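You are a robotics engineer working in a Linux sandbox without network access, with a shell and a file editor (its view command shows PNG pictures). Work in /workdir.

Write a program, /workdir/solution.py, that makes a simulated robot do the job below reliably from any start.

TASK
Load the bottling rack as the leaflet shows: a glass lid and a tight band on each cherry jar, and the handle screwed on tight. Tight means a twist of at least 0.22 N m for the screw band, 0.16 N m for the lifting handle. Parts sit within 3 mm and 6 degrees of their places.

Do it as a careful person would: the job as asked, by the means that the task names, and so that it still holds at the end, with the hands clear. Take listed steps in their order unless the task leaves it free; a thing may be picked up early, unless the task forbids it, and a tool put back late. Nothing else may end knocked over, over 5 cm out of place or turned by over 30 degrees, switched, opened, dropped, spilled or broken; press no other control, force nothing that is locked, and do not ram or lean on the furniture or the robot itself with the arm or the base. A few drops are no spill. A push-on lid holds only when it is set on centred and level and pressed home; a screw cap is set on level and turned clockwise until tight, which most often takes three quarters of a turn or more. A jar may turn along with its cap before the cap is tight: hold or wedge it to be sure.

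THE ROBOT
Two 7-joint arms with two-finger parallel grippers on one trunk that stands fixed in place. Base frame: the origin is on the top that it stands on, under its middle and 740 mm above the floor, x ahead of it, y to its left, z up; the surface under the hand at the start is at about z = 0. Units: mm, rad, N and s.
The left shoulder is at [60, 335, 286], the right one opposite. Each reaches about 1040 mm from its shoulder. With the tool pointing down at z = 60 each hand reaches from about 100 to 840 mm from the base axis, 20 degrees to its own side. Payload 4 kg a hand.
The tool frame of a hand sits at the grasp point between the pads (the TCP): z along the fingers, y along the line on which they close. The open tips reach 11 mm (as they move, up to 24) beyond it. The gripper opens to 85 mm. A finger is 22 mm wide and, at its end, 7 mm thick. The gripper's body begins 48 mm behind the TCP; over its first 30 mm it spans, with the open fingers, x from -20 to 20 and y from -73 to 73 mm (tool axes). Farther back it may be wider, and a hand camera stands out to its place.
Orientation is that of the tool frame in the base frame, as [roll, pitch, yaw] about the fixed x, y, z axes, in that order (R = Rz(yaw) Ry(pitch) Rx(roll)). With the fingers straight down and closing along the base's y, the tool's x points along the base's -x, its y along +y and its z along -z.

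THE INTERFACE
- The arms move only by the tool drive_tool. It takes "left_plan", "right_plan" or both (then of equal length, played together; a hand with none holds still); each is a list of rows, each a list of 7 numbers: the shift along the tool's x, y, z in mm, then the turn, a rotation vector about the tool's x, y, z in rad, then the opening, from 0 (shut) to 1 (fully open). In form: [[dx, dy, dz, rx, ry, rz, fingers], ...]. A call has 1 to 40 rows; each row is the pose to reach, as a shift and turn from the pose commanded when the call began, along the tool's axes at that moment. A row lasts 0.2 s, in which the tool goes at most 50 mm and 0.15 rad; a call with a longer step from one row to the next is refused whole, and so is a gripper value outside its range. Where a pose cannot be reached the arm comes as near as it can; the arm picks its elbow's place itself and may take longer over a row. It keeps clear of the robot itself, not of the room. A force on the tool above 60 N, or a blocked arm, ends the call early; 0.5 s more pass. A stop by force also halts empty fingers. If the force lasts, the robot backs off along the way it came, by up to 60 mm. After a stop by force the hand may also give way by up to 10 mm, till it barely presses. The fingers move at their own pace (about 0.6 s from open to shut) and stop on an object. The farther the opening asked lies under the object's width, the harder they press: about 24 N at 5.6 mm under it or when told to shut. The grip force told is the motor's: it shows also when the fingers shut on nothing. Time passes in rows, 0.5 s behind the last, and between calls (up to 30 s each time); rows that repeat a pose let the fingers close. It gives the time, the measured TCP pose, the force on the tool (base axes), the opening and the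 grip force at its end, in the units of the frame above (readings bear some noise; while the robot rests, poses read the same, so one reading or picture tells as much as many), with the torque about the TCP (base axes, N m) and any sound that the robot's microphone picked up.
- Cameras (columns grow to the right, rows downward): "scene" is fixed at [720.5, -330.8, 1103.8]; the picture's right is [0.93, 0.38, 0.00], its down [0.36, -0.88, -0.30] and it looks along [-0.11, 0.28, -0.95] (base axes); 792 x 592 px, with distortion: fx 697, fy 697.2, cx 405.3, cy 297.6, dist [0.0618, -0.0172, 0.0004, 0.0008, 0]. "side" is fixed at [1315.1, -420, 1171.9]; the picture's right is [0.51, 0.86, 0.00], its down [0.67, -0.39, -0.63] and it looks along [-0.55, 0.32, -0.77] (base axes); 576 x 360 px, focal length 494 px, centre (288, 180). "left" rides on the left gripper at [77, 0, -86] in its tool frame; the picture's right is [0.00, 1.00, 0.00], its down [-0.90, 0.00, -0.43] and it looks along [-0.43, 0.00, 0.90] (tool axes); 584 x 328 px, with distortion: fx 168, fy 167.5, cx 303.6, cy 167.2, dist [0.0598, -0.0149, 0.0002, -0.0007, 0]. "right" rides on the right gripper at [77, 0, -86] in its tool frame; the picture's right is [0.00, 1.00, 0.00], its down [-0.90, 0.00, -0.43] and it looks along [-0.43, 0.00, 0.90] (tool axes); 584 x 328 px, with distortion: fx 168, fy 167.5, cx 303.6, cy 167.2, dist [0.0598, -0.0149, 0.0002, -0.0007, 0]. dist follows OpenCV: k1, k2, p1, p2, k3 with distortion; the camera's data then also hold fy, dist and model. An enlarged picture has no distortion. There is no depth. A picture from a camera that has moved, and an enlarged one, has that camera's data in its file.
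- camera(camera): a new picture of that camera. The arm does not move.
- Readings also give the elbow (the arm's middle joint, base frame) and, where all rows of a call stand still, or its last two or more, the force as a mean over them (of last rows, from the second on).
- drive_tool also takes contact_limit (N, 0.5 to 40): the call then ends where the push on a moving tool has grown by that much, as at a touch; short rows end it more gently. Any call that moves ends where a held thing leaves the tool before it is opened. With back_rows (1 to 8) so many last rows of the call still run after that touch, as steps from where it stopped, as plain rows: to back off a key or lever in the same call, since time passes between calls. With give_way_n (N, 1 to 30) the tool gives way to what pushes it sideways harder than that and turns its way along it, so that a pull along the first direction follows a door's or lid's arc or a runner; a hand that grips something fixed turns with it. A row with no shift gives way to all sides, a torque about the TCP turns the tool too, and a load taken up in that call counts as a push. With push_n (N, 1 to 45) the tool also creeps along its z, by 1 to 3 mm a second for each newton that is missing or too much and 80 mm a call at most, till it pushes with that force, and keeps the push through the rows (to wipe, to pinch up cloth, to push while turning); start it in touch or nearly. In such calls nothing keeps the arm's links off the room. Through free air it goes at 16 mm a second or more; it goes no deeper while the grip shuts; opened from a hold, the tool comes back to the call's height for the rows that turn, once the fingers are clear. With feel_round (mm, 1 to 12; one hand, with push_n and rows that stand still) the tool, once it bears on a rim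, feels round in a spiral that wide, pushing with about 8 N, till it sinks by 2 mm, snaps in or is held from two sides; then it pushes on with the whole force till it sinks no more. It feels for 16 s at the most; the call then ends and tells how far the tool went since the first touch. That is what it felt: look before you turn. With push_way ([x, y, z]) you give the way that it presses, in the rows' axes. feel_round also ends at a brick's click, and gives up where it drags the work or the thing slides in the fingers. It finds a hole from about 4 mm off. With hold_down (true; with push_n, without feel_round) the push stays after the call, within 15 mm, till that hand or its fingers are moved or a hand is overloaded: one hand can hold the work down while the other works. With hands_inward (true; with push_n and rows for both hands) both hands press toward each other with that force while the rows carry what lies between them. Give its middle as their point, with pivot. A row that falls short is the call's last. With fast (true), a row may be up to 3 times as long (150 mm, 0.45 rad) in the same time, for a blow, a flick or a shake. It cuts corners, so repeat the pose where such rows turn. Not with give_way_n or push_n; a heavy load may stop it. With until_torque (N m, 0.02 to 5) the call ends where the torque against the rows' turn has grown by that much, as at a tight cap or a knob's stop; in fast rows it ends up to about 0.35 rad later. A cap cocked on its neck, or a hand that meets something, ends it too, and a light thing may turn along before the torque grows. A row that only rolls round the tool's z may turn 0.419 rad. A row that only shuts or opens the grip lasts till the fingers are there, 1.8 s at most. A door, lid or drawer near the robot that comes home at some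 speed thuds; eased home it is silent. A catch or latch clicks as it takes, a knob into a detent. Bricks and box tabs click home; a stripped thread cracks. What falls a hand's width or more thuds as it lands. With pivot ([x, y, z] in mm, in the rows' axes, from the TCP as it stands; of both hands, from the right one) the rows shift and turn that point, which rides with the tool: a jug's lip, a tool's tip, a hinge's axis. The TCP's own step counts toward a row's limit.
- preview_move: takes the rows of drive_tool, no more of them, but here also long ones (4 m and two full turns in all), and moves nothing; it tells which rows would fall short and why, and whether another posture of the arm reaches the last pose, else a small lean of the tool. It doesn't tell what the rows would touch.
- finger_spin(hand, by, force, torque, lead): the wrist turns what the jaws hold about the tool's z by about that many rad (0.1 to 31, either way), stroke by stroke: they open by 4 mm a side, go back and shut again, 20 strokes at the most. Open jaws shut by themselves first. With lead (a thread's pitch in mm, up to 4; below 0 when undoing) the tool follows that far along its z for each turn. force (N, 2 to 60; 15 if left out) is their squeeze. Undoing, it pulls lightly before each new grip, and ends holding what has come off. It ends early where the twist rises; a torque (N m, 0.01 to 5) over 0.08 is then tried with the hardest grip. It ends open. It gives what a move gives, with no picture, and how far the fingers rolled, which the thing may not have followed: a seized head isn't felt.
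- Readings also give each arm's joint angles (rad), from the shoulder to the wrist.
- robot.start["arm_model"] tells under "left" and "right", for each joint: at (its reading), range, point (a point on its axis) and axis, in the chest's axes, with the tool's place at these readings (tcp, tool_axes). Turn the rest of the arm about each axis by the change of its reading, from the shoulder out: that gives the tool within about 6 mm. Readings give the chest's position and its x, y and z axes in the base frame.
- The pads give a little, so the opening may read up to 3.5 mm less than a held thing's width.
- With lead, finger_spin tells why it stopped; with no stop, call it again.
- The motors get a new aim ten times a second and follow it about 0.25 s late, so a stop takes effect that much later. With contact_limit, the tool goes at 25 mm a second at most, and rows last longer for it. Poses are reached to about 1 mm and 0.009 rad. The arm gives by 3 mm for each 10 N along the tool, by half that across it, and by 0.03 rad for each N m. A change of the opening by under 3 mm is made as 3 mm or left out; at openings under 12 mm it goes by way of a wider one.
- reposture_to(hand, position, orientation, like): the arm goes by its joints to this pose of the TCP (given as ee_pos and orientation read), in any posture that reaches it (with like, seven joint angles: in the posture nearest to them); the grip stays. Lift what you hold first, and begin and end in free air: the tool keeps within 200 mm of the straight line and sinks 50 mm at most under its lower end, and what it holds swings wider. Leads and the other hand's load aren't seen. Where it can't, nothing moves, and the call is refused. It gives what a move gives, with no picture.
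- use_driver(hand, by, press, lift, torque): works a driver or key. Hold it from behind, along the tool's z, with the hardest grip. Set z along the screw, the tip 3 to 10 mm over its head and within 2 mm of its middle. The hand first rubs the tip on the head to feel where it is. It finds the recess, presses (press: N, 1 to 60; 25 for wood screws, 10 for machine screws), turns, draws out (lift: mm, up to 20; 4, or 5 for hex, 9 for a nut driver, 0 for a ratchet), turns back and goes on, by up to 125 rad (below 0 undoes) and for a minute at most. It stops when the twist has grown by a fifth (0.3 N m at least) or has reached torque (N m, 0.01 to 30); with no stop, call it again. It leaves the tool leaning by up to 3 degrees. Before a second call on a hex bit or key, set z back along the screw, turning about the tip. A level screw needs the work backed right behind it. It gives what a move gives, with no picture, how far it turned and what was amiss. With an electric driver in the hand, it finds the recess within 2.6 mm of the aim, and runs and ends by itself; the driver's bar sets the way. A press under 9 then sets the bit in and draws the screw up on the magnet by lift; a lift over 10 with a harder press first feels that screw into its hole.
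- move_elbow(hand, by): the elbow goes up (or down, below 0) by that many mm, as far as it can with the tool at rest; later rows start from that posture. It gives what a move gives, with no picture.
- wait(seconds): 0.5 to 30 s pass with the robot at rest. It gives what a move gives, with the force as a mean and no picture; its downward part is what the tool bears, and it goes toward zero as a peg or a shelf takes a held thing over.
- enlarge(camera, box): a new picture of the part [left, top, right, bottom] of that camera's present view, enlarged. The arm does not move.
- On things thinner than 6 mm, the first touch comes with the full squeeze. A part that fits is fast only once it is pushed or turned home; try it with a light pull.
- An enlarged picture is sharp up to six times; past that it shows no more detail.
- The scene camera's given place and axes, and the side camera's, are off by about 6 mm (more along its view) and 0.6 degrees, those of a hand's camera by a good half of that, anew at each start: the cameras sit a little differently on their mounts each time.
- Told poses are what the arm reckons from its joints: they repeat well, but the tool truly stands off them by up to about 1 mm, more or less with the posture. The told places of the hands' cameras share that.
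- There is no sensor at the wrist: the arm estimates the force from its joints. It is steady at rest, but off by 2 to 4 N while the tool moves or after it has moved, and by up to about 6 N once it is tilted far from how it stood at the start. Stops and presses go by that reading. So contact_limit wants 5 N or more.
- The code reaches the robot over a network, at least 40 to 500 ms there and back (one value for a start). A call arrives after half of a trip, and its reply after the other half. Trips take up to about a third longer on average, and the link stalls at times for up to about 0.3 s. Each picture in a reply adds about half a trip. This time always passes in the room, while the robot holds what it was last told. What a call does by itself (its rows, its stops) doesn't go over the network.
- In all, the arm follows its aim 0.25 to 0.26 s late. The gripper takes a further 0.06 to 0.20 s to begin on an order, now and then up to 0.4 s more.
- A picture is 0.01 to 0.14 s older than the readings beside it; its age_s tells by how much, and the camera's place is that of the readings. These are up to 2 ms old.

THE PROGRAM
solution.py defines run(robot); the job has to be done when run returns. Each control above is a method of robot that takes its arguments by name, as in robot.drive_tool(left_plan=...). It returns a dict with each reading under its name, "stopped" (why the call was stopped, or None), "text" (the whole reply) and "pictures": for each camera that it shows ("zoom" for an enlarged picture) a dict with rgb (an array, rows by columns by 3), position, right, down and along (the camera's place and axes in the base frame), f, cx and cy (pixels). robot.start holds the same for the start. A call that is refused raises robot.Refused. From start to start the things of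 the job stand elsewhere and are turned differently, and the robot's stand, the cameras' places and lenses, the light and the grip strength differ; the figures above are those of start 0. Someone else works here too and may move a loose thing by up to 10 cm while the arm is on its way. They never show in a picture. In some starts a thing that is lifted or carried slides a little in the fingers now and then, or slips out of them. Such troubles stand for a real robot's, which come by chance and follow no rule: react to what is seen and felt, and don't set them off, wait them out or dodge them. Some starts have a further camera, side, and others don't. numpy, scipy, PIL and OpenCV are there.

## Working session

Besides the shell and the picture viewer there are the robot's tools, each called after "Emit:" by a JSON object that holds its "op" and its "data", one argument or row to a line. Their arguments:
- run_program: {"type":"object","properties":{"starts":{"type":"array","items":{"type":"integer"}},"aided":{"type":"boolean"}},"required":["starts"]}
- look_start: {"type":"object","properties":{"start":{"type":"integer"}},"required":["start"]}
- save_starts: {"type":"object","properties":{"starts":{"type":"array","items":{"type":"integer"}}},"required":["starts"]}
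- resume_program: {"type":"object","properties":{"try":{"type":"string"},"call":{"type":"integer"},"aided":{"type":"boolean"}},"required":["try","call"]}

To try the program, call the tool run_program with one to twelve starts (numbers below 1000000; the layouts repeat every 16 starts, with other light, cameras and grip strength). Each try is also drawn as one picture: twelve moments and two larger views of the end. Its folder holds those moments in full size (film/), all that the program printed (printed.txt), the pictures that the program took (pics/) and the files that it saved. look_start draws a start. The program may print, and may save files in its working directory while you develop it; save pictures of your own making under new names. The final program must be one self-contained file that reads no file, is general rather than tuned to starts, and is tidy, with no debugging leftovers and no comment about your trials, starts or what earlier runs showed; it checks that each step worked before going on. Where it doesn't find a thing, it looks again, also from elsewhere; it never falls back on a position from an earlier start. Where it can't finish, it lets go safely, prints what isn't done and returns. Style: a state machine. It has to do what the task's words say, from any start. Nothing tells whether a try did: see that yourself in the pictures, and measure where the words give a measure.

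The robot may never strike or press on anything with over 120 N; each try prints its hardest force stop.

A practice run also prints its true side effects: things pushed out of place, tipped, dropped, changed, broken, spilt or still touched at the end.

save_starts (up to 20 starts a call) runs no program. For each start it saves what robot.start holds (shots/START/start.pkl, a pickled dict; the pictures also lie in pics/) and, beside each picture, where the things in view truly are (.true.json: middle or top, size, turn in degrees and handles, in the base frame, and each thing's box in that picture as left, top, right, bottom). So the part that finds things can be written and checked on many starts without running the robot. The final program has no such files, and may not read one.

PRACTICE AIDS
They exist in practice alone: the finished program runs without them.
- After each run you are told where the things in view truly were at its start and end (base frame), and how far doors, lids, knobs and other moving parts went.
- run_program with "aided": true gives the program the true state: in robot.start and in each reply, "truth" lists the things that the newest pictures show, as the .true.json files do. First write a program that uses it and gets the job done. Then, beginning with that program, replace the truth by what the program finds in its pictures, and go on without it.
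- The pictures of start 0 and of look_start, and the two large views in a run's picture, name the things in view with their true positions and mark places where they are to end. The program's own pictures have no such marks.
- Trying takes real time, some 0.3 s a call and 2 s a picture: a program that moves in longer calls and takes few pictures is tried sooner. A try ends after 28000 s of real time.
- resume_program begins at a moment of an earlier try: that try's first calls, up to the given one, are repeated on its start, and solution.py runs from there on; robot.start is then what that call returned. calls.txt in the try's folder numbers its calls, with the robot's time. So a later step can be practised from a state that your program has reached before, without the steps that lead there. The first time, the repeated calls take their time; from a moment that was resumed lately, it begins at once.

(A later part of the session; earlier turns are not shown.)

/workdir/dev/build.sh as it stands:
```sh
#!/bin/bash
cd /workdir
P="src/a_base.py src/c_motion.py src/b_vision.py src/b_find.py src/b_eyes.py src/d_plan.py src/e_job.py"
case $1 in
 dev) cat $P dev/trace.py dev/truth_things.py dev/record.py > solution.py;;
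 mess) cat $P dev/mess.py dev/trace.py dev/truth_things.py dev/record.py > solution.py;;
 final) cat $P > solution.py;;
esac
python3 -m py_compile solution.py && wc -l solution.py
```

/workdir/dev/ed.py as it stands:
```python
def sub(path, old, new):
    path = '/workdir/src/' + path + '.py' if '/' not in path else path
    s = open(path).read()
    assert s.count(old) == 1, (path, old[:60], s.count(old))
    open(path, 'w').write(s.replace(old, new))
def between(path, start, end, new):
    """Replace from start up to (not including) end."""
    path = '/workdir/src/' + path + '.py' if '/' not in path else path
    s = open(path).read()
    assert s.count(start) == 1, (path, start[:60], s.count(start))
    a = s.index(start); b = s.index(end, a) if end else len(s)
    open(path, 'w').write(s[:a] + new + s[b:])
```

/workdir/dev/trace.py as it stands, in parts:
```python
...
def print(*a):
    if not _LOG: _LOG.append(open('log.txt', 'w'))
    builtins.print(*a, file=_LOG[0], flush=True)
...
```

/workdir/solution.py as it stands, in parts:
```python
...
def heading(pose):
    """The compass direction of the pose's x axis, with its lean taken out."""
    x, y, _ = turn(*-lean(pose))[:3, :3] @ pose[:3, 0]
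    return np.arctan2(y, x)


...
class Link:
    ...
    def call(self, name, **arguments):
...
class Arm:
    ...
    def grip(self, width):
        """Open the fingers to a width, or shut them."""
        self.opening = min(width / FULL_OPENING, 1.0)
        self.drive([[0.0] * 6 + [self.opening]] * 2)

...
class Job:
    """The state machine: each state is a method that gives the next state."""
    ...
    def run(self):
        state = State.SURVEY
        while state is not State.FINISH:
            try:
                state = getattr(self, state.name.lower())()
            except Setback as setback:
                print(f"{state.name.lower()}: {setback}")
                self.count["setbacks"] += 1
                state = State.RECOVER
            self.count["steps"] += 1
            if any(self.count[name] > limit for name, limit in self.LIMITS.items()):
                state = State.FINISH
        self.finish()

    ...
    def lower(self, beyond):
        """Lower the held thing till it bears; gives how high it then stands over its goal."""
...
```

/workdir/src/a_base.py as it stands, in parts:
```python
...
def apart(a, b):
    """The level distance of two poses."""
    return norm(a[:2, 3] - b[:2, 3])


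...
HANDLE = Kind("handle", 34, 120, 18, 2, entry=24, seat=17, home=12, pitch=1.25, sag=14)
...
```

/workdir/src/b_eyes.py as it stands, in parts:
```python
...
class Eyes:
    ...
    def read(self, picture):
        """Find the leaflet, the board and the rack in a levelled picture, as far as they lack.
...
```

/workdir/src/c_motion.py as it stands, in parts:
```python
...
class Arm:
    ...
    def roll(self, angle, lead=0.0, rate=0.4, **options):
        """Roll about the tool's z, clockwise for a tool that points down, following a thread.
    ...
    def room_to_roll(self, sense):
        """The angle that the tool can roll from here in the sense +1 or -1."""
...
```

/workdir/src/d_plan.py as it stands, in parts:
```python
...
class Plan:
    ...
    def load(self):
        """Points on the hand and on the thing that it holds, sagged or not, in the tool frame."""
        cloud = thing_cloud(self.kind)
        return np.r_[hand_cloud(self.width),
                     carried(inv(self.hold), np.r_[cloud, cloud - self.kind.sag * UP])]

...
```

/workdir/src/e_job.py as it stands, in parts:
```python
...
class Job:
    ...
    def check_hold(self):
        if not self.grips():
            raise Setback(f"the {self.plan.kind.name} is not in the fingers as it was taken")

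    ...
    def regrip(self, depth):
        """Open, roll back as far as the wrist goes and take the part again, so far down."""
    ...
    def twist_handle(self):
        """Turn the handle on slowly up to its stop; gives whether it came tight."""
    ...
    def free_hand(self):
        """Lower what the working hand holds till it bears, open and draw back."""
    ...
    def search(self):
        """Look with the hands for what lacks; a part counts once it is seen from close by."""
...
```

```bash
cd /workdir && dev/build.sh dev && python3 - <<'E'
import glob,re,numpy as np
rows=[]
for d in sorted(glob.glob('runs/02[0-7]_start*')):
    try: L=open(d+'/log.txt').read().split('\n')
    except: continue
    v=[float(m[2]) for l in L if (m:=re.search(r'\] (approach|carry|let_go) z .* Tz (-?[\d.]+)',l))]
    s=[float(m[1]) for l in L if (m:=re.search(r'\] screw z .* w 1[678]\.\d .* Tz (-?[\d.]+)',l))]
    t=[(int(m[1]),float(m[2]),float(m[3])) for l in L if (m:=re.search(r'\+(\d+) cpu .*\] tighten z [\d.]+ w ([123]\d\.\d) .* Tz (-?[\d.]+)',l))]
    if v: rows.append((d[5:],min(v),max(v),s,t))
for r in rows[-42:]: print(*r)
print(min(r[1] for r in rows), max(r[2] for r in rows))
E
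```

```text
2732 solution.py
023_start77 -0.25 0.14 [0.01] [(5, 17.9, 0.7)]
023_start78 -0.25 0.23 [-0.08] [(17, 18.4, 1.09)]
024_start122 -0.16 0.26 [0.13] [(4, 18.1, 0.86)]
024_start48 -0.4 0.2 [-0.05] [(21, 19.7, 0.91)]
024_start67 -0.19 0.43 [0.27] [(6, 18.5, 1.07)]
024_start78 -0.22 0.35 [0.12] [(4, 17.9, 0.84)]
024_start80 -0.3 0.22 [-0.1] [(16, 17.9, 0.89)]
024_start81 -0.19 0.17 [-0.11] [(4, 18.4, 0.48)]
024_start82 -0.38 0.25 [0.1] [(5, 18.1, 0.82)]
024_start84 -0.23 0.2 [-0.06] [(5, 17.9, 0.51)]
024_start85 -0.21 0.07 [-0.0] [(4, 18.4, 0.56)]
024_start88 -0.19 0.14 [-0.2] [(9, 18.2, 0.91)]
024_start89 -0.29 0.26 [-0.08] [(5, 18.5, 0.66)]
024_start92 -0.31 0.18 [-0.18] [(5, 18.0, 0.57)]
025_start100 -0.25 0.22 [0.02] [(61, 18.0, 0.46)]
025_start102 -0.25 0.26 [0.04] []
025_start103 -0.1 0.28 [] []
025_start105 -0.32 0.47 [0.17] []
025_start107 -0.2 0.26 [-0.16] [(24, 18.5, 0.59)]
025_start109 -0.26 0.31 [] []
025_start111 -0.17 0.3 [0.05] [(179, 18.0, 0.67)]
025_start96 -0.18 0.27 [] []
025_start97 -0.38 0.11 [-0.13] [(139, 18.1, 0.54)]
025_start99 -0.29 0.24 [] []
026_start102 -0.24 0.15 [] []
026_start103 -0.15 0.25 [-0.0] [(4, 18.4, 0.58)]
026_start105 -0.36 0.44 [] []
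026_start109 -0.15 0.36 [-0.16] [(10, 18.8, 0.9)]
026_start96 -0.33 0.37 [] []
026_start99 -0.1 0.21 [] []
027_start128 -0.28 0.25 [-0.08] [(20, 20.3, 0.68)]
027_start129 -0.26 0.11 [-0.03] [(5, 18.1, 0.54)]
027_start131 -0.3 0.27 [-0.08] [(5, 18.0, 0.69)]
027_start132 -0.37 0.05 [-0.14] [(26, 35.2, 0.85), (10, 18.0, 0.5)]
027_start133 -0.27 0.19 [0.04] [(7, 20.0, 0.65)]
027_start135 -0.34 0.34 [-0.19] [(5, 18.0, 0.49)]
027_start136 -0.24 0.03 [-0.08] [(5, 18.5, 0.58)]
027_start138 -0.18 0.15 [0.0] [(5, 17.9, 0.74)]
027_start139 -0.27 0.22 [-0.11] [(19, 18.9, 0.91)]
027_start140 -0.33 0.13 [0.03] [(4, 17.9, 0.88)]
027_start142 -0.44 0.14 [-0.14] [(5, 17.9, 0.59)]
027_start143 -0.28 0.35 [-0.07] [(8, 18.0, 0.86)]
-0.45 0.52
```

```bash
cd /workdir && python3 - <<'E'
exec(open('dev/ed.py').read())
between('e_job', '    def twist_handle(self):', '    def free_hand(self):', '''    def twist_handle(self):
        """Turn the handle on slowly up to its stop; gives whether it came tight.

        The twist shows in the wrist's torque and in the fingers, which the bar pries apart."""
        arm = self.plan.arm
        idle, width = arm.twist, arm.width
        for _ in range(20):
            self.check_hold()
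            if arm.room_to_roll(1) < 1.2:
                self.regrip(HANDLE.seat - HANDLE.home)
                idle, width = arm.twist, arm.width
            stroke = min(arm.room_to_roll(1) - 0.3, 2)
            loaded = arm.width > width + 0.15
            if loaded or arm.roll(stroke, HANDLE.pitch, rate=0.07, until_torque=0.4)[1]:
                for _ in range(8):
                    arm.roll(0.03)
                    pried = arm.width - width
                    if pried > 1 or pried > 0.15 and arm.twist > max(idle + 0.5, 0.45):
                        return True
        return False

''')
E
cat dev/ed.py; grep -n "def twist_handle" -A26 src/e_job.py; grep -h "finger_spin" runs/027_start132/log.txt runs/027_start133/log.txt | cut -c1-300; grep -n finger_spin runs/027_start132/calls.txt; grep -n "screw z\|tighten z" runs/027_start132/log.txt
```

```text
def sub(path, old, new):
    path = '/workdir/src/' + path + '.py' if '/' not in path else path
    s = open(path).read()
    assert s.count(old) == 1, (path, old[:60], s.count(old))
    open(path, 'w').write(s.replace(old, new))
def between(path, start, end, new):
    """Replace from start up to (not including) end."""
    path = '/workdir/src/' + path + '.py' if '/' not in path else path
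    s = open(path).read()
    assert s.count(start) == 1, (path, start[:60], s.count(start))
    a = s.index(start); b = s.index(end, a) if end else len(s)
    open(path, 'w').write(s[:a] + new + s[b:])
198:    def twist_handle(self):
199-        """Turn the handle on slowly up to its stop; gives whether it came tight.
200-
201-        The twist shows in the wrist's torque and in the fingers, which the bar pries apart."""
202-        arm = self.plan.arm
203-        idle, width = arm.twist, arm.width
204-        for _ in range(20):
205-            self.check_hold()
206-            if arm.room_to_roll(1) < 1.2:
207-                self.regrip(HANDLE.seat - HANDLE.home)
208-                idle, width = arm.twist, arm.width
209-            stroke = min(arm.room_to_roll(1) - 0.3, 2)
210-            loaded = arm.width > width + 0.15
211-            if loaded or arm.roll(stroke, HANDLE.pitch, rate=0.07, until_torque=0.4)[1]:
212-                for _ in range(8):
213-                    arm.roll(0.03)
214-                    pried = arm.width - width
215-                    if pried > 1 or pried > 0.15 and arm.twist > max(idle + 0.5, 0.45):
216-                        return True
217-        return False
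218-
219-    def free_hand(self):
220-        """Lower what the working hand holds till it bears, open and draw back."""
221-        plan, holding, self.holding = self.plan, self.holding, False
222-        if not self.at_work:
223-            return
224-        arm = plan.arm
    | finger_spin fingers rolled: 0.209
    | finger_spin stopped: the twist at the wrist rose to the torque asked for
    | finger_spin fingers rolled: 0.209
    | finger_spin stopped: the twist at the wrist rose to the torque asked for
    | finger_spin fingers rolled: 0.209
    | finger_spin stopped: the twist at the wrist rose to the torque asked for
    | finger_spin fingers rolled: 0.367
    | finger_spin stopped: the twist at the wrist rose to the torque asked for
    | finger_spin fingers rolled: 0.209
    | finger_spin stopped: the twist at the wrist rose to the torque asked for
    | finger_spin fingers rolled: 0.209
    | finger_spin stopped: the twist at the wrist rose to the torque asked for
    | finger_spin fingers rolled: 0.314
    | finger_spin stopped: the twist at the wrist rose to the torque asked for
    | finger_spin fingers rolled: 0.209
    | finger_spin stopped: the twist at the wrist rose to the torque asked for
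260:260 472.5 s finger_spin
304:304 550.5 s finger_spin
377:377 706.0 s finger_spin
432:432 812.7 s finger_spin
158:[432 +28 cpu 0.1] screw z 105.1 w 51.1 F [ 2. -2. -1.] Tz 0.05 q [ 1.   0.7  0.8  1.7 -0.6  1.   0.8]
161:[460 +12 cpu 0.0] tighten z 104.9 w 64.3 F [ 0. -2. -2.] Tz -0.12 q [ 1.   0.8  0.8  1.7 -0.7  1.   0.4]
185:[510 +28 cpu 0.1] screw z 105.1 w 51.1 F [-2. -3. -1.] Tz -0.10 q [ 1.2  0.9  1.   1.5 -0.8  1.2  0.7]
188:[538 +12 cpu 0.0] tighten z 104.9 w 64.3 F [-1. -1. -1.] Tz -0.00 q [ 1.2  0.9  1.1  1.5 -0.8  1.2  0.4]
228:[668 +26 cpu 0.1] screw z 105.7 w 51.1 F [-2. -1.  2.] Tz -0.15 q [ 0.2  0.9 -1.   1.7  0.8  1.1 -0.5]
231:[694 +12 cpu 0.0] tighten z 105.1 w 64.3 F [-1.  0.  0.] Tz -0.20 q [ 0.2  0.9 -1.1  1.7  0.9  1.1 -0.2]
262:[771 +29 cpu 0.1] screw z 105.5 w 51.6 F [ 1. -1. -3.] Tz -0.09 q [ 1.   0.5  0.4  1.9 -0.3  0.7  0.7]
265:[800 +12 cpu 0.0] tighten z 105.3 w 64.3 F [-0. -0. -1.] Tz -0.25 q [ 1.   0.5  0.5  1.9 -0.4  0.8  0.3]
280:[836 +90 cpu 0.4] screw z 143.5 w 17.6 F [ 4. -2.  0.] Tz -0.14 q [ 0.1  0.7 -0.9  1.7  0.6  1.1 -0.5]
295:[926 +26 cpu 0.1] tighten z 144.8 w 35.2 F [-1.  1.  1.] Tz 0.85 q [-0.   1.  -1.3  1.7  1.   1.3  0. ]
320:[992 +10 cpu 0.1] tighten z 144.4 w 18.0 F [ 1. -0. -2.] Tz 0.50 q [-0.   1.  -1.3  1.7  1.   1.3  0.4]
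```

```bash
cd /workdir && ls runs | head -60; ls; grep -l "finger_spin" runs/00*/solution.py | head -20; cat NOTES* notes* 2>/dev/null | head -50
```

```text
002_start0
004_start10
005_start26
006_start26
006_start42
006_start58
007_start10
008_start106
008_start26
008_start42
008_start58
008_start74
008_start90
009_start26
009_start42
009_start58
010_start0
010_start11
010_start15
010_start3
010_start8
010_start9
011_start15
012_start0
012_start11
012_start15
012_start3
012_start4
012_start5
012_start8
012_start9
013_start0
014_start0
015_start1
015_start12
015_start13
015_start14
015_start2
015_start31
015_start6
015_start7
016_start14
017_start12
018_start16
018_start17
018_start18
018_start21
018_start22
018_start23
018_start24
018_start29
018_start3
018_start4
019_start33
019_start44
020_start32
020_start34
020_start35
020_start37
020_start41
__pycache__
dev
pics
runs
shots
solution.py
src
start0
summ.py
runs/005_start26/solution.py
runs/006_start26/solution.py
runs/006_start42/solution.py
runs/006_start58/solution.py
runs/007_start10/solution.py
runs/008_start106/solution.py
runs/008_start26/solution.py
runs/008_start42/solution.py
runs/008_start58/solution.py
runs/008_start74/solution.py
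runs/008_start90/solution.py
runs/009_start26/solution.py
runs/009_start42/solution.py
runs/009_start58/solution.py
```

```bash
cd /workdir && cat dev/build.sh; cat dev/trace.py | head -70; cat dev/truth_things.py; python3 - <<'E'
import pickle
r=pickle.load(open('runs/027_start132/record.pkl','rb'))
print(r[-1]['truth'][:3])
E
grep -h "fingers rolled" runs/02[47]_start*/log.txt | awk '{print $NF}' | sort -n | uniq -c
```

```text
#!/bin/bash
cd /workdir
P="src/a_base.py src/c_motion.py src/b_vision.py src/b_find.py src/b_eyes.py src/d_plan.py src/e_job.py"
case $1 in
 dev) cat $P dev/trace.py dev/truth_things.py dev/record.py > solution.py;;
 mess) cat $P dev/mess.py dev/trace.py dev/truth_things.py dev/record.py > solution.py;;
 final) cat $P > solution.py;;
esac
python3 -m py_compile solution.py && wc -l solution.py

# ---- development only: tracing
import builtins, time as _time, traceback
_LOG = []; _T0 = _time.time()
def print(*a):
    if not _LOG: _LOG.append(open('log.txt', 'w'))
    builtins.print(*a, file=_LOG[0], flush=True)
def _traced(name):
    f = getattr(Job, name)
    def g(self, *a, **k):
        c = _time.process_time(); t = self.link.readings['t']
        if _time.time() - _T0 > 9000 and name != 'finish':
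            print('WALL CLOCK'); return State.FINISH
        try:
            return f(self, *a, **k)
        finally:
            p = self.plan
            s = ''
            if p and name == 'choose':
                s = '%s %s at %s tilt %.0f -> %s %s pitch %.0f cost %.1f' % (p.arm.side, p.kind.name, p.thing.pose[:3, 3].round(), np.degrees(tilt(p.thing.pose)), p.place, p.goal[:3, 3].round(), np.degrees(tilt(p.hold @ FLIP)), p.cost)
            elif p: s = 'z %.1f w %.1f F %s Tz %.2f q %s' % (p.arm.pose[2, 3], p.arm.width, p.arm.reading('wrist_force').round(), p.arm.twist, p.arm.joints.round(1))
            print('[%.0f +%.0f cpu %.1f] %s' % (t, self.link.readings['t'] - t, _time.process_time() - c, name), s)
    setattr(Job, name, g)
for _s in State:
    _traced(_s.name.lower())
_call = Link.call
def _logged(self, name, **k):
    r = _call(self, name, **k)
    for l in r.get('text', '').split('\n'):
        if l.startswith('sound') or 'thud' in l or 'crack' in l or 'click' in l or 'out of reach' in l or (name == 'preview_move' and 'short' in l) or l.startswith('fingers rolled'):
            print('    |', name, l[:200])
    if r.get('stopped') and 'as much as was asked' not in r['stopped']: print('    |', name, 'stopped:', r['stopped'])
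    if 'truth' in r: _watch(self, r['truth'])
    return r
_seen = {}
def _watch(link, truth):
    tools = [np.array(link.readings[s + '_ee_pos']) for s in ('left', 'right')]
    for t in truth:
        old = _seen.get(t['name'], [])
        c = np.array(t['centre'])
        if _seen.get('init') and min([norm(c - o) for o in old] + [999]) > 6 and min(norm(c - p) for p in tools) > 75:
            print('    * t %.0f' % link.readings['t'], t['name'], 'now at', t['centre'], 'tilt', t['tilt'], 'tools', [p.round() for p in tools])
        _seen.setdefault(t['name'], []).append(c) if min([norm(c - o) for o in old] + [999]) > 1 else None
    _seen['init'] = True
Link.call = _logged
_run = run
def run(robot):
    np.set_printoptions(suppress=True, linewidth=200)
    try:
        _run(robot)
    except Exception:
        print(traceback.format_exc()); builtins.print('CRASH')
    builtins.print(open('log.txt').read().strip().split('\n')[-2][:100])

# ---- development only: eyes that read the truth, and record the pictures that real eyes would take
import pickle, builtins, time as _time
NAMES = {'cherry jar': JAR, 'glass seal lid': LID, 'screw band': BAND, 'lifting handle': HANDLE,
         'bottling rack': RACK, 'bottling board': BOARD, 'bottling rack leaflet': LEAFLET}
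RECORD = []


def true_things(truth):
    out = []
    board = [t for t in truth if t['name'] == 'bottling board']
    if board:
        true_things.board = upright((*board[0]['centre'][:2], 0), np.radians(board[0]['yaw']))
    B = true_things.board
    for t in truth:
        kind = NAMES.get(t['name'])
        if kind is None: continue
        c = np.array(t['centre'], float)
        if 'pose' in t:
            out.append(Thing(kind, t['pose'].copy())); continue
        if kind in (BOARD, LEAFLET):
            out.append(Thing(kind, upright((c[0], c[1], 0), np.radians(t['yaw'])))); continue
        l = carried(inv(B), c)[:2]; k = np.argmax(np.abs(l) - BOARD_HALF)
        o = B[:3, k] * np.sign(l[k]); ax = np.cross(UP, o) * np.radians(t['tilt'] if t['tilt'] > 1 else 0)
        R = turn(*ax); yaw = np.radians(t['yaw'])
        xs = [(R @ turn(z=a))[:2, 0] for a in yaw + np.linspace(-.3, .3, 61)]
        a = yaw + np.linspace(-.3, .3, 61)[np.argmin([abs(wrapped(np.arctan2(x[1], x[0]) - yaw)) for x in xs])]
        if kind in (LID, BAND): a = heading(B)
        P = shift(*c) @ R @ turn(z=a) @ shift(z=-kind.height / 2)
        if t['tilt'] <= 1:
            for z in (0, 10):
                if abs(P[2, 3] - z) < 1.1: P[2, 3] = z
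        out.append(Thing(kind, P))
    return out


[{'name': 'bottling rack', 'centre': [429.0, -45.0, 22.0], 'size': [160.0, 160.0, 24.0], 'yaw': -71.0, 'tilt': 0, 'foot_top_z': [10.0, 34.0]}, {'name': 'cherry jar', 'centre': [375.0, -18.0, 53.0], 'size': [58.0, 50.0, 72.0], 'yaw': -11.0, 'tilt': 0, 'foot_top_z': [17.0, 89.0]}, {'name': 'glass seal lid', 'centre': [457.0, 9.0, 90.0], 'size': [43.0, 43.0, 14.0], 'yaw': 39.0, 'tilt': 0, 'foot_top_z': [83.0, 97.0]}]
      9 0.192
     58 0.209
     19 0.314
      5 0.367
      5 0.384
```

```bash
cd /workdir && cat > dev/proof.py <<'E'

# ---- development only: turns a tightened band on in small steps and logs torque against true angle
def _angles(job):
    plan = job.plan
    T = job.link.call('camera', camera=plan.arm.side)['truth']
    def near(name):
        c = [t for t in T if t['name'] == name]
        return min(c, key=lambda t: norm(np.array(t['centre'][:2]) - plan.goal[:2, 3]))['yaw'] if c else np.nan
    return near('screw band'), near('cherry jar'), near('bottling rack')
_tb = Job.twist_band
def _proved(self):
    arm = self.plan.arm
    print('    P before', _angles(self), 'twist %.2f' % arm.twist)
    r = _tb(self)
    print('    P after ', _angles(self), 'twist %.2f' % arm.twist)
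    arm.roll(-0.1)
    arm.roll(0.03); arm.roll(0.03)
    print('    P free cw twist %.2f' % arm.twist)
    arm.grip(0)
    print('    P gripped', _angles(self), 'twist %.2f w %.1f' % (arm.twist, arm.width))
    for k in range(8):
        arm.roll(0.02)
        print('    P nudge', _angles(self), 'twist %.2f w %.1f head %.1f' % (arm.twist, arm.width, np.degrees(heading(arm.pose))))
    return r
Job.twist_band = _proved
E
sed -i 's#^ final)# proof) cat $P dev/proof.py dev/trace.py dev/truth_things.py dev/record.py > solution.py;;\n final)#' dev/build.sh && dev/build.sh proof
```

```text
2763 solution.py
```

Emit:
{"op": "run_program", "data": {
  "starts": [132,133,142],
  "aided": true
}}

```text
start 132: the program ran to its end; ended at 941 s after 580 calls; force stops 0; side effects: none; picture: runs/029_start132/film.png
truly, at the start (base frame, mm): bottling rack middle [430.0, -44.0, 22.0], turned 0.0 degrees; cherry jar middle [197.0, 120.0, 46.0], turned 43.0 degrees; glass seal lid middle [506.0, 137.0, 12.0], turned 106.0 degrees; cherry jar middle [331.0, 96.0, 46.0], turned 147.0 degrees; glass seal lid middle [481.0, -193.0, 7.0], turned -46.0 degrees; cherry jar middle [130.0, -84.0, 46.0], turned 0.0 degrees; glass seal lid middle [684.0, 105.0, 17.0], turned 7.0 degrees; cherry jar middle [240.0, -84.0, 46.0], turned 0.0 degrees; glass seal lid middle [668.0, -24.0, 17.0], turned 0.0 degrees; screw band middle [828.0, -102.0, 11.0], turned -82.0 degrees; screw band middle [747.0, 85.0, 21.0], turned 94.0 degrees; screw band middle [799.0, -12.0, 21.0], turned 150.0 degrees; screw band middle [756.0, -119.0, 21.0], turned 0.0 degrees; lifting handle middle [580.0, 71.0, 70.0], turned 0.0 degrees; bottling board middle [430.0, -24.0, 11.0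], turned 0.0 degrees; bottling rack leaflet middle [800.0, 246.0, 133.0], turned 1.0 degrees
truly, at the end (base frame, mm): bottling rack middle [430.0, -44.0, 22.0], turned 0.0 degrees; cherry jar middle [387.0, -87.0, 53.0], turned 57.0 degrees; glass seal lid middle [388.0, -1.0, 90.0], turned 106.0 degrees; cherry jar middle [473.0, -87.0, 53.0], turned 117.0 degrees; glass seal lid middle [473.0, -87.0, 90.0], turned -54.0 degrees; cherry jar middle [387.0, -1.0, 53.0], turned -3.0 degrees; glass seal lid middle [386.0, -86.0, 90.0], turned 2.0 degrees; cherry jar middle [473.0, -1.0, 53.0], turned -3.0 degrees; glass seal lid middle [472.0, -1.0, 90.0], turned -6.0 degrees; screw band middle [387.0, -1.0, 88.0], turned 72.0 degrees; screw band middle [473.0, -1.0, 88.0], turned -100.0 degrees; screw band middle [387.0, -87.0, 88.0], turned -18.0 degrees; screw band middle [473.0, -87.0, 88.0], turned 153.0 degrees; lifting handle middle [430.0, -44.0, 82.0], turned 0.0 degrees
The rack is loaded.

start 133: the program ran to its end; ended at 885 s after 534 calls; force stops 0; side effects: none; picture: runs/029_start133/film.png
truly, at the start (base frame, mm): bottling rack middle [394.0, -42.0, 22.0], turned -78.0 degrees; cherry jar middle [137.0, 104.0, 46.0], turned 117.0 degrees; glass seal lid middle [325.0, 117.0, 17.0], turned -32.0 degrees; cherry jar middle [243.0, 70.0, 46.0], turned -103.0 degrees; glass seal lid middle [492.0, -211.0, 7.0], turned 93.0 degrees; cherry jar middle [130.0, -84.0, 46.0], turned 0.0 degrees; glass seal lid middle [663.0, 94.0, 17.0], turned -136.0 degrees; cherry jar middle [240.0, -84.0, 46.0], turned 0.0 degrees; glass seal lid middle [665.0, -5.0, 17.0], turned -51.0 degrees; screw band middle [668.0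, -119.0, 21.0], turned 0.0 degrees; screw band middle [789.0, 50.0, 21.0], turned -11.0 degrees; screw band middle [756.0, -24.0, 21.0], turned 0.0 degrees; screw band middle [831.0, -117.0, 11.0], turned 85.0 degrees; lifting handle middle [580.0, 71.0, 70.0], turned 0.0 degrees; bottling board middle [430.0, -24.0, 11.0], turned 0.0 degrees
truly, at the end (base frame, mm): bottling rack middle [394.0, -42.0, 22.0], turned -78.0 degrees; cherry jar middle [342.0, -9.0, 53.0], turned 100.0 degrees; glass seal lid middle [343.0, -8.0, 90.0], turned -34.0 degrees; cherry jar middle [361.0, -93.0, 53.0], turned -80.0 degrees; glass seal lid middle [444.0, -75.0, 90.0], turned 93.0 degrees; cherry jar middle [445.0, -75.0, 53.0], turned 40.0 degrees; glass seal lid middle [361.0, -93.0, 90.0], turned -122.0 degrees; cherry jar middle [427.0, 9.0, 53.0], turned -20.0 degrees; glass seal lid middle [427.0, 9.0, 90.0], turned -56.0 degrees; screw band middle [445.0, -75.0, 88.0], turned -170.0 degrees; screw band middle [360.0, -93.0, 88.0], turned 178.0 degrees; screw band middle [427.0, 9.0, 88.0], turned 179.0 degrees; screw band middle [342.0, -9.0, 88.0], turned -100.0 degrees; lifting handle middle [394.0, -42.0, 82.0], turned -78.0 degrees
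The rack is loaded.

start 142: the program ran to its end; ended at 883 s after 537 calls; force stops 0; side effects: none; picture: runs/029_start142/film.png
truly, at the start (base frame, mm): bottling rack middle [385.0, 13.0, 22.0], turned 86.0 degrees; cherry jar middle [111.0, 107.0, 46.0], turned 120.0 degrees; glass seal lid middle [470.0, 149.0, 7.0], turned 143.0 degrees; cherry jar middle [216.0, 62.0, 46.0], turned 23.0 degrees; glass seal lid middle [580.0, -119.0, 17.0], turned 0.0 degrees; cherry jar middle [130.0, -84.0, 46.0], turned 0.0 degrees; glass seal lid middle [672.0, 61.0, 17.0], turned 84.0 degrees; cherry jar middle [240.0, -84.0, 46.0], turned 0.0 degrees; glass seal lid middle [668.0, -24.0, 17.0], turned 0.0 degrees; screw band middle [668.0, -119.0, 21.0], turned 0.0 degrees; screw band middle [767.0, 105.0, 21.0], turned -49.0 degrees; screw band middle [766.0, -18.0, 21.0], turned 57.0 degrees; screw band middle [853.0, -141.0, 11.0], turned 162.0 degrees; lifting handle middle [580.0, 71.0, 70.0], turned 0.0 degrees; bottling board middle [430.0, -24.0, 11.0], turned 0.0 degrees
truly, at the end (base frame, mm): bottling rack middle [385.0, 13.0, 22.0], turned 86.0 degrees; cherry jar middle [345.0, 59.0, 53.0], turned 144.0 degrees; glass seal lid middle [431.0, 53.0, 90.0], turned 147.0 degrees; cherry jar middle [339.0, -27.0, 53.0], turned 24.0 degrees; glass seal lid middle [425.0, -32.0, 90.0], turned 11.0 degrees; cherry jar middle [425.0, -33.0, 53.0], turned 24.0 degrees; glass seal lid middle [344.0, 59.0, 90.0], turned 74.0 degrees; cherry jar middle [431.0, 53.0, 53.0], turned 24.0 degrees; glass seal lid middle [339.0, -27.0, 90.0], turned 3.0 degrees; screw band middle [425.0, -33.0, 88.0], turned 154.0 degrees; screw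 band middle [339.0, -27.0, 88.0], turned 105.0 degrees; screw band middle [431.0, 53.0, 88.0], turned -119.0 degrees; screw band middle [345.0, 59.0, 88.0], turned -44.0 degrees; lifting handle middle [385.0, 13.0, 82.0], turned 86.0 degrees
The rack is loaded.
```

```bash
cd /workdir; for s in 132 133 142; do echo == $s; grep -E "^    P|fingers rolled|tighten z" runs/029_start$s/log.txt | sed -E 's/ +/ /g; s/P nudge/n/; s/twist //; s/\.0,/,/g; s/\.0\)/)/' | cut -c1-70 | paste -sd'|' | sed 's/ P before/\nbefore/g'; done
```

```text
== 132

before (165, 119, 0) -0.04| | finger_spin fingers rolled: 0.209| P after (156, 120, 0) -0.10| P free cw -0.07| P gripped (156, 120, 0) -0.08 w 51.6| n (155, 119, 0) -0.07 w 51.6 head 20.3| n (153, 118, 0) -0.11 w 51.6 head 19.0| n (153, 117, 0) 0.19 w 51.6 head 18.5| n (153, 117, 0) 0.32 w 51.6 head 17.3| n (153, 117, 0) 0.25 w 51.6 head 16.3| n (153, 117, 0) 0.28 w 51.6 head 15.0| n (153, 117, 0) 0.28 w 51.6 head 13.6| n (153, 117, 0) 0.22 w 51.1 head 12.5|[452 +23 cpu 0.2] tighten z 104.4 w 51.1 F [ 0. -0. -0.] Tz 0.22 q [ 1|
before (-84, -2, 0) -0.13| | finger_spin fingers rolled: 0.367| P after (-96, 1, 0) -0.29| P free cw -0.15| P gripped (-96, 1, 0) -0.16 w 51.1| n (-97, 0, 0) -0.07 w 51.1 head -46.5| n (-98, -1, 0) -0.32 w 51.1 head -47.8| n (-99, -2, 0) -0.40 w 51.1 head -48.8| n (-100, -3, 0) 0.08 w 51.1 head -49.1| n (-100, -3, 0) 0.16 w 51.1 head -50.2| n (-100, -3, 0) 0.29 w 51.6 head -51.5| n (-100, -3, 0) 0.09 w 51.6 head -52.8| n (-100, -3, 0) 0.23 w 51.6 head -54.1|[562 +23 cpu 0.2] tighten z 105.2 w 51.6 F [ 0. -0. 2.] Tz 0.23 q [ 0.|
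before (-4, 58, 0) -0.02| | finger_spin fingers rolled: 0.209| P after (-14, 61, 0) -0.11| P free cw -0.06| P gripped (-14, 60, 0) -0.05 w 50.9| n (-15, 59, 0) -0.03 w 50.9 head 17.3| n (-17, 58, 0) 0.02 w 50.9 head 16.0| n (-17, 57, 0) 0.14 w 50.9 head 15.3| n (-17, 57, 0) 0.72 w 50.9 head 15.1| n (-18, 57, 0) 0.63 w 50.9 head 13.4| n (-18, 57, 0) 0.69 w 51.1 head 12.4| n (-18, 57, 0) 0.66 w 51.1 head 11.3| n (-18, 57, 0) 0.53 w 51.1 head 10.1|[672 +23 cpu 0.2] tighten z 104.7 w 51.1 F [ 0. -0. 0.] Tz 0.53 q [ 1.|
before (88, -2, 0) -0.08| | finger_spin fingers rolled: 0.209| P after (75, 0, 0) -0.12| P free cw -0.11| P gripped (75, 0, 0) -0.12 w 51.1| n (74, -1, 0) -0.15 w 51.1 head 37.2| n (73, -2, 0) -0.05 w 51.1 head 35.9| n (73, -3, 0) 0.52 w 51.1 head 35.7| n (72, -3, 0) 0.62 w 51.1 head 34.9| n (72, -3, 0) 0.62 w 51.1 head 33.6| n (72, -3, 0) 0.41 w 51.1 head 32.2| n (72, -3, 0) 0.37 w 51.6 head 31.0| n (72, -3, 0) 0.35 w 51.6 head 29.7|[783 +23 cpu 0.2] tighten z 104.5 w 51.6 F [-0. -2. -0.] Tz 0.35 q [ 1|[925 +8 cpu 0.1] tighten z 144.1 w 18.0 F [ 1. -2. -1.] Tz 0.52 q [ 0.
== 133

before (-155, 42, -78) 0.03| | finger_spin fingers rolled: 0.367| P after (-166, 44, -78) 0.06| P free cw -0.06| P gripped (-166, 44, -78) 0.03 w 51.2| n (-167, 43, -78) 0.01 w 51.2 head 17.7| n (-168, 42, -78) 0.04 w 51.2 head 16.7| n (-170, 40, -78) 0.07 w 51.2 head 15.4| n (-170, 40, -78) 0.28 w 51.2 head 14.9| n (-170, 40, -78) 0.33 w 51.5 head 13.6| n (-170, 40, -78) 0.50 w 51.5 head 12.7| n (-170, 40, -78) 0.34 w 51.5 head 11.2| n (-171, 40, -78) 0.43 w 51.5 head 10.2|[385 +27 cpu 0.3] tighten z 105.5 w 51.5 F [ 2. -0. 0.] Tz 0.43 q [ 1.|
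before (-166, -20, -78) 0.12| | finger_spin fingers rolled: 0.209| P after (-178, -17, -78) 0.08| P free cw 0.01| P gripped (-178, -18, -78) 0.00 w 51.2| n (-179, -19, -78) -0.04 w 51.2 head 31.1| n (-180, -20, -78) 0.00 w 51.2 head 29.7| n (180, -20, -78) 0.35 w 51.2 head 29.3| n (179, -20, -78) 0.52 w 51.2 head 28.1| n (179, -20, -78) 0.45 w 51.2 head 27.2| n (179, -20, -78) 0.44 w 51.5 head 25.6| n (179, -20, -78) 0.38 w 51.5 head 24.7| n (179, -20, -78) 0.20 w 51.5 head 23.6|[488 +26 cpu 0.2] tighten z 104.5 w 51.5 F [ 3. -0. 1.] Tz 0.20 q [ 1.|
before (-168, -80, -78) 0.13| | finger_spin fingers rolled: 0.209| P after (-179, -78, -78) 0.06| P free cw -0.13| P gripped (-179, -78, -78) -0.11 w 50.8| n (-180, -79, -78) -0.15 w 50.8 head -11.6| n (179, -80, -78) -0.04 w 50.8 head -13.0| n (178, -80, -78) 0.23 w 50.8 head -13.4| n (178, -80, -78) 0.62 w 50.8 head -14.3| n (178, -80, -78) 0.52 w 50.8 head -15.5| n (178, -80, -78) 0.46 w 51.2 head -16.7| n (178, -80, -78) 0.52 w 51.2 head -17.9| n (178, -80, -78) 0.36 w 51.2 head -19.2|[593 +27 cpu 0.2] tighten z 104.2 w 51.2 F [ 3. -0. 0.] Tz 0.36 q [ 1.|
before (-85, 101, -78) 0.03| | finger_spin fingers rolled: 0.209| P after (-97, 103, -78) -0.06| P free cw 0.07| P gripped (-97, 103, -78) 0.01 w 51.2| n (-98, 102, -78) 0.03 w 51.2 head 41.7| n (-99, 101, -78) 0.05 w 51.2 head 40.8| n (-100, 100, -78) 0.27 w 51.2 head 39.9| n (-100, 100, -78) 0.37 w 51.5 head 39.1| n (-100, 100, -78) 0.36 w 51.5 head 37.5| n (-100, 100, -78) 0.44 w 51.5 head 36.6| n (-100, 100, -78) 0.35 w 51.5 head 35.5| n (-100, 100, -78) 0.33 w 51.5 head 34.2|[715 +26 cpu 0.2] tighten z 105.8 w 51.5 F [ 2. -1. 1.] Tz 0.33 q [ 1.|[866 +6 cpu 0.0] tighten z 144.0 w 19.2 F [ 4. -0. 1.] Tz 0.54 q [ 1.1
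== 142

before (170, 24, 86) -0.17| | finger_spin fingers rolled: 0.314| P after (158, 27, 86) -0.22| P free cw 0.01| P gripped (158, 27, 86) -0.01 w 50.9| n (156, 25, 86) -0.05 w 50.9 head 34.6| n (155, 24, 86) -0.09 w 50.9 head 33.7| n (155, 24, 86) 0.17 w 50.9 head 33.0| n (155, 24, 86) 0.38 w 50.9 head 32.1| n (154, 24, 86) 0.52 w 50.9 head 31.2| n (154, 24, 86) 0.51 w 50.9 head 30.4| n (154, 24, 86) 0.58 w 50.9 head 29.1| n (154, 24, 86) 0.66 w 50.9 head 28.0|[406 +24 cpu 0.2] tighten z 104.4 w 50.9 F [-2. 0. -2.] Tz 0.66 q [ 1.|
before (-104, 24, 86) -0.12| | finger_spin fingers rolled: 0.209| P after (-116, 26, 86) -0.13| P free cw -0.14| P gripped (-116, 26, 86) -0.13 w 50.9| n (-117, 25, 86) -0.12 w 50.9 head 28.2| n (-118, 24, 86) -0.19 w 50.9 head 27.2| n (-119, 24, 86) 0.30 w 50.9 head 26.8| n (-119, 24, 86) 0.72 w 50.9 head 26.1| n (-119, 24, 86) 0.58 w 50.9 head 25.0| n (-119, 24, 86) 0.67 w 51.3 head 23.9| n (-119, 24, 86) 0.61 w 51.3 head 22.5| n (-119, 24, 86) 0.44 w 51.3 head 21.4|[503 +23 cpu 0.2] tighten z 105.1 w 51.3 F [ 2. 2. -0.] Tz 0.44 q [ 1.|
before (120, 24, 86) -0.08| | finger_spin fingers rolled: 0.209| P after (108, 26, 86) -0.10| P free cw -0.19| P gripped (108, 26, 86) -0.19 w 51.3| n (107, 25, 86) -0.14 w 51.3 head -67.7| n (106, 24, 86) -0.14 w 51.3 head -68.7| n (105, 24, 86) 0.38 w 51.3 head -69.0| n (105, 24, 86) 0.49 w 51.3 head -70.3| n (105, 24, 86) 0.51 w 51.7 head -71.4| n (105, 24, 86) 0.48 w 51.7 head -72.6| n (105, 24, 86) 0.51 w 51.7 head -73.7| n (105, 24, 86) 0.46 w 51.7 head -75.0|[611 +23 cpu 0.2] tighten z 104.4 w 51.7 F [ 1. -0. -0.] Tz 0.46 q [ 0|
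before (-28, 145, 86) -0.07| | finger_spin fingers rolled: 0.209| P after (-41, 146, 86) -0.09| P free cw -0.15| P gripped (-41, 146, 86) -0.16 w 51.3| n (-42, 145, 86) -0.13 w 51.3 head 55.7| n (-43, 144, 86) -0.12 w 51.3 head 54.7| n (-43, 144, 86) 0.39 w 51.3 head 54.4| n (-43, 143, 86) 0.54 w 51.3 head 53.7| n (-44, 143, 86) 0.55 w 51.3 head 52.1| n (-44, 143, 86) 0.51 w 51.3 head 51.0| n (-44, 143, 86) 0.46 w 51.7 head 50.0| n (-44, 143, 86) 0.36 w 51.7 head 48.6|[725 +24 cpu 0.2] tighten z 105.0 w 51.7 F [-2. -0. -0.] Tz 0.36 q [ 1|[865 +5 cpu 0.0] tighten z 144.1 w 17.9 F [-2. -2. -0.] Tz 0.49 q [ 1.
```

```bash
cd /workdir && python3 - <<'E'
exec(open('dev/ed.py').read())
sub('e_job', '''            except Setback as setback:
                print(f"{state.name.lower()}: {setback}")''', '''            except (Setback, ValueError, cv2.error) as setback:
                print(f"{state.name.lower()}: {setback}")''')
E
dev/build.sh final && sed -n 1,60p solution.py && grep -n "#" solution.py | grep -v "# -----" | cut -c1-150; grep -n -i -E "truth|open\(|pickle|debug|trial|aided|start [0-9]|imwrite|\.save|sleep" solution.py; python3 -m pyflakes solution.py 2>&1 | head; awk 'length>100{print FILENAME": "FNR}' solution.py
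```

```text
2595 solution.py
"""Loads the bottling rack: four jars, a glass lid and a tight band on each, then the handle.

Lengths are in mm and angles in rad. A pose is a 4 x 4 matrix in the base frame. The frame of
a thing sits in the middle of its foot, with z up along its axis.
"""
import itertools
from collections import Counter
from copy import copy
from dataclasses import dataclass, field, replace
from enum import Enum, auto
from functools import cached_property, lru_cache, partial

import cv2
import numpy as np
from numpy.linalg import inv, norm
from scipy.spatial import ConvexHull
from scipy.spatial.transform import Rotation


class Setback(Exception):
    """A step did not go as planned."""


# ------------------------------------------------------------------------------- poses

TAU = 2 * np.pi
UP = np.array([0.0, 0.0, 1.0])
FLIP = np.diag([1.0, -1.0, -1.0, 1.0])


def shift(x=0.0, y=0.0, z=0.0):
    pose = np.eye(4)
    pose[:3, 3] = x, y, z
    return pose


def turn(x=0.0, y=0.0, z=0.0):
    """The pose of a rotation vector."""
    pose = np.eye(4)
    pose[:3, :3] = cv2.Rodrigues(np.array([x, y, z], float))[0]
    return pose


def rotation_vector(pose):
    return cv2.Rodrigues(np.ascontiguousarray(pose[:3, :3]))[0].ravel()


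def carried(pose, points):
    """Points of the pose's frame, in the outer frame."""
    return np.asarray(points, float) @ pose[:3, :3].T + pose[:3, 3]


def wrapped(angle, period=TAU):
    return (angle + period / 2) % period - period / 2


def lean(pose):
    """The rotation vector that tips the vertical into the line of the pose's z axis."""
    x, y, z = pose[:3, 2] * (1 if pose[2, 2] >= 0 else -1)
    side = np.hypot(x, y)
107:    radius: float      # of the footprint
109:    width: float       # between the pads
110:    sides: int         # the number of headings from which it is grasped
111:    entry: float = 0   # height of its foot over the rack's foot where it first meets its seat,
112:    seat: float = 0    # where it is set on,
113:    home: float = 0    # and where it ends
114:    pitch: float = 0   # of its thread
115:    sag: float = 0     # how far it may slide down between the pads and still be held
192:    slack: int = None   # the place of a band or handle that is set on but not yet tight
619:#
620:# Pixels are complex numbers, column + i row. An edge in a picture is a complex number too,
621:# whose angle is twice the edge's direction and whose size is its strength.
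821:#
822:# An edge of a thing is a closed row of vertices in its frame; the eye is given in that frame.
823:# For fitting, edges are cut into lines: an array (n, 2, 3) of the ends of 1 mm dashes.
875:CROSSING = shift(z=111)     # where the handle's stem meets its bar
1137:LEVEL = (6, 6, 0.01, 0.0001, 0.0001, 0.2)   # the freedom of a thing that lies flat,
1138:SEATED = (2, 2, 1, 0.02, 0.02, 0.05)        # of one that sits on the rack,
1139:LOOSE = (4, 4, 0.5, 0.1, 0.1, 0.2)          # of one that may lean
1140:FREE = (4, 4, 6, 0.15, 0.15, 0.2)           # and of one that may lie anyhow
1141:SCATTER = {JAR: 35, LID: 35, BAND: 35, HANDLE: 70}  # how far round a clue a part is looked for
1143:# The least scores of a thing: where it is expected, anywhere on the table, and in any attitude.
1580:        self.lost = []      # parts that are no longer where they were last believed to be
1781:PLAY = 12           # the fingers open this much wider than a thing
1782:LIFT = 16           # a thing that cannot sag is raised this far before it travels
1783:HOVER = 9           # and stops this far over its seat
1784:FIRST_TURN = 0.9    # takes a screwed part into its thread
1785:MOST_LEAN = np.radians(62)                                          # of the hand from the vertical
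1786:MOST_PITCH = {JAR: 100, LID: 180, BAND: 180, HANDLE: 100, RACK: 0}  # degrees from a thing's axis
1793:    height: float           # on the thing's axis, where a point of the pads lies:
1794:    depth: float = 4.5      # this far behind their tips
1795:    side: float = 0         # and this far off their middle
1796:    heading: float = 0      # of the first side from which it is taken
1805:# The grips on each kind of thing, the best first.
1817:# The leans at which a part may be let go on the board. A lid or band drops flat from the small
1818:# ones; on its side or upside down it waits to be taken again.
1829:    hold: np.ndarray            # the tool's pose in the thing's frame
1830:    width: float                # between the pads
1831:    goal: np.ndarray = None     # the thing's pose when it is set down
1832:    place: int = None           # on the rack; None for a free spot
1895:        self.failed = []    # tool poses at which a grasp has come to nothing
2161:        self.at_work = False    # the hand is down at a thing
2162:        self.holding = False    # and carries it
2163:        self.in_doubt = False   # things may have moved since the last survey
2180:    # Moves of an empty hand.
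2254:    # Moves of the working hand.
2360:    # The states.
1478:    def is_open(self, picture, place):
1610:                if stack == [JAR, LID] and self.finder.is_open(picture, place):
python3.13: No module named pyflakes
```

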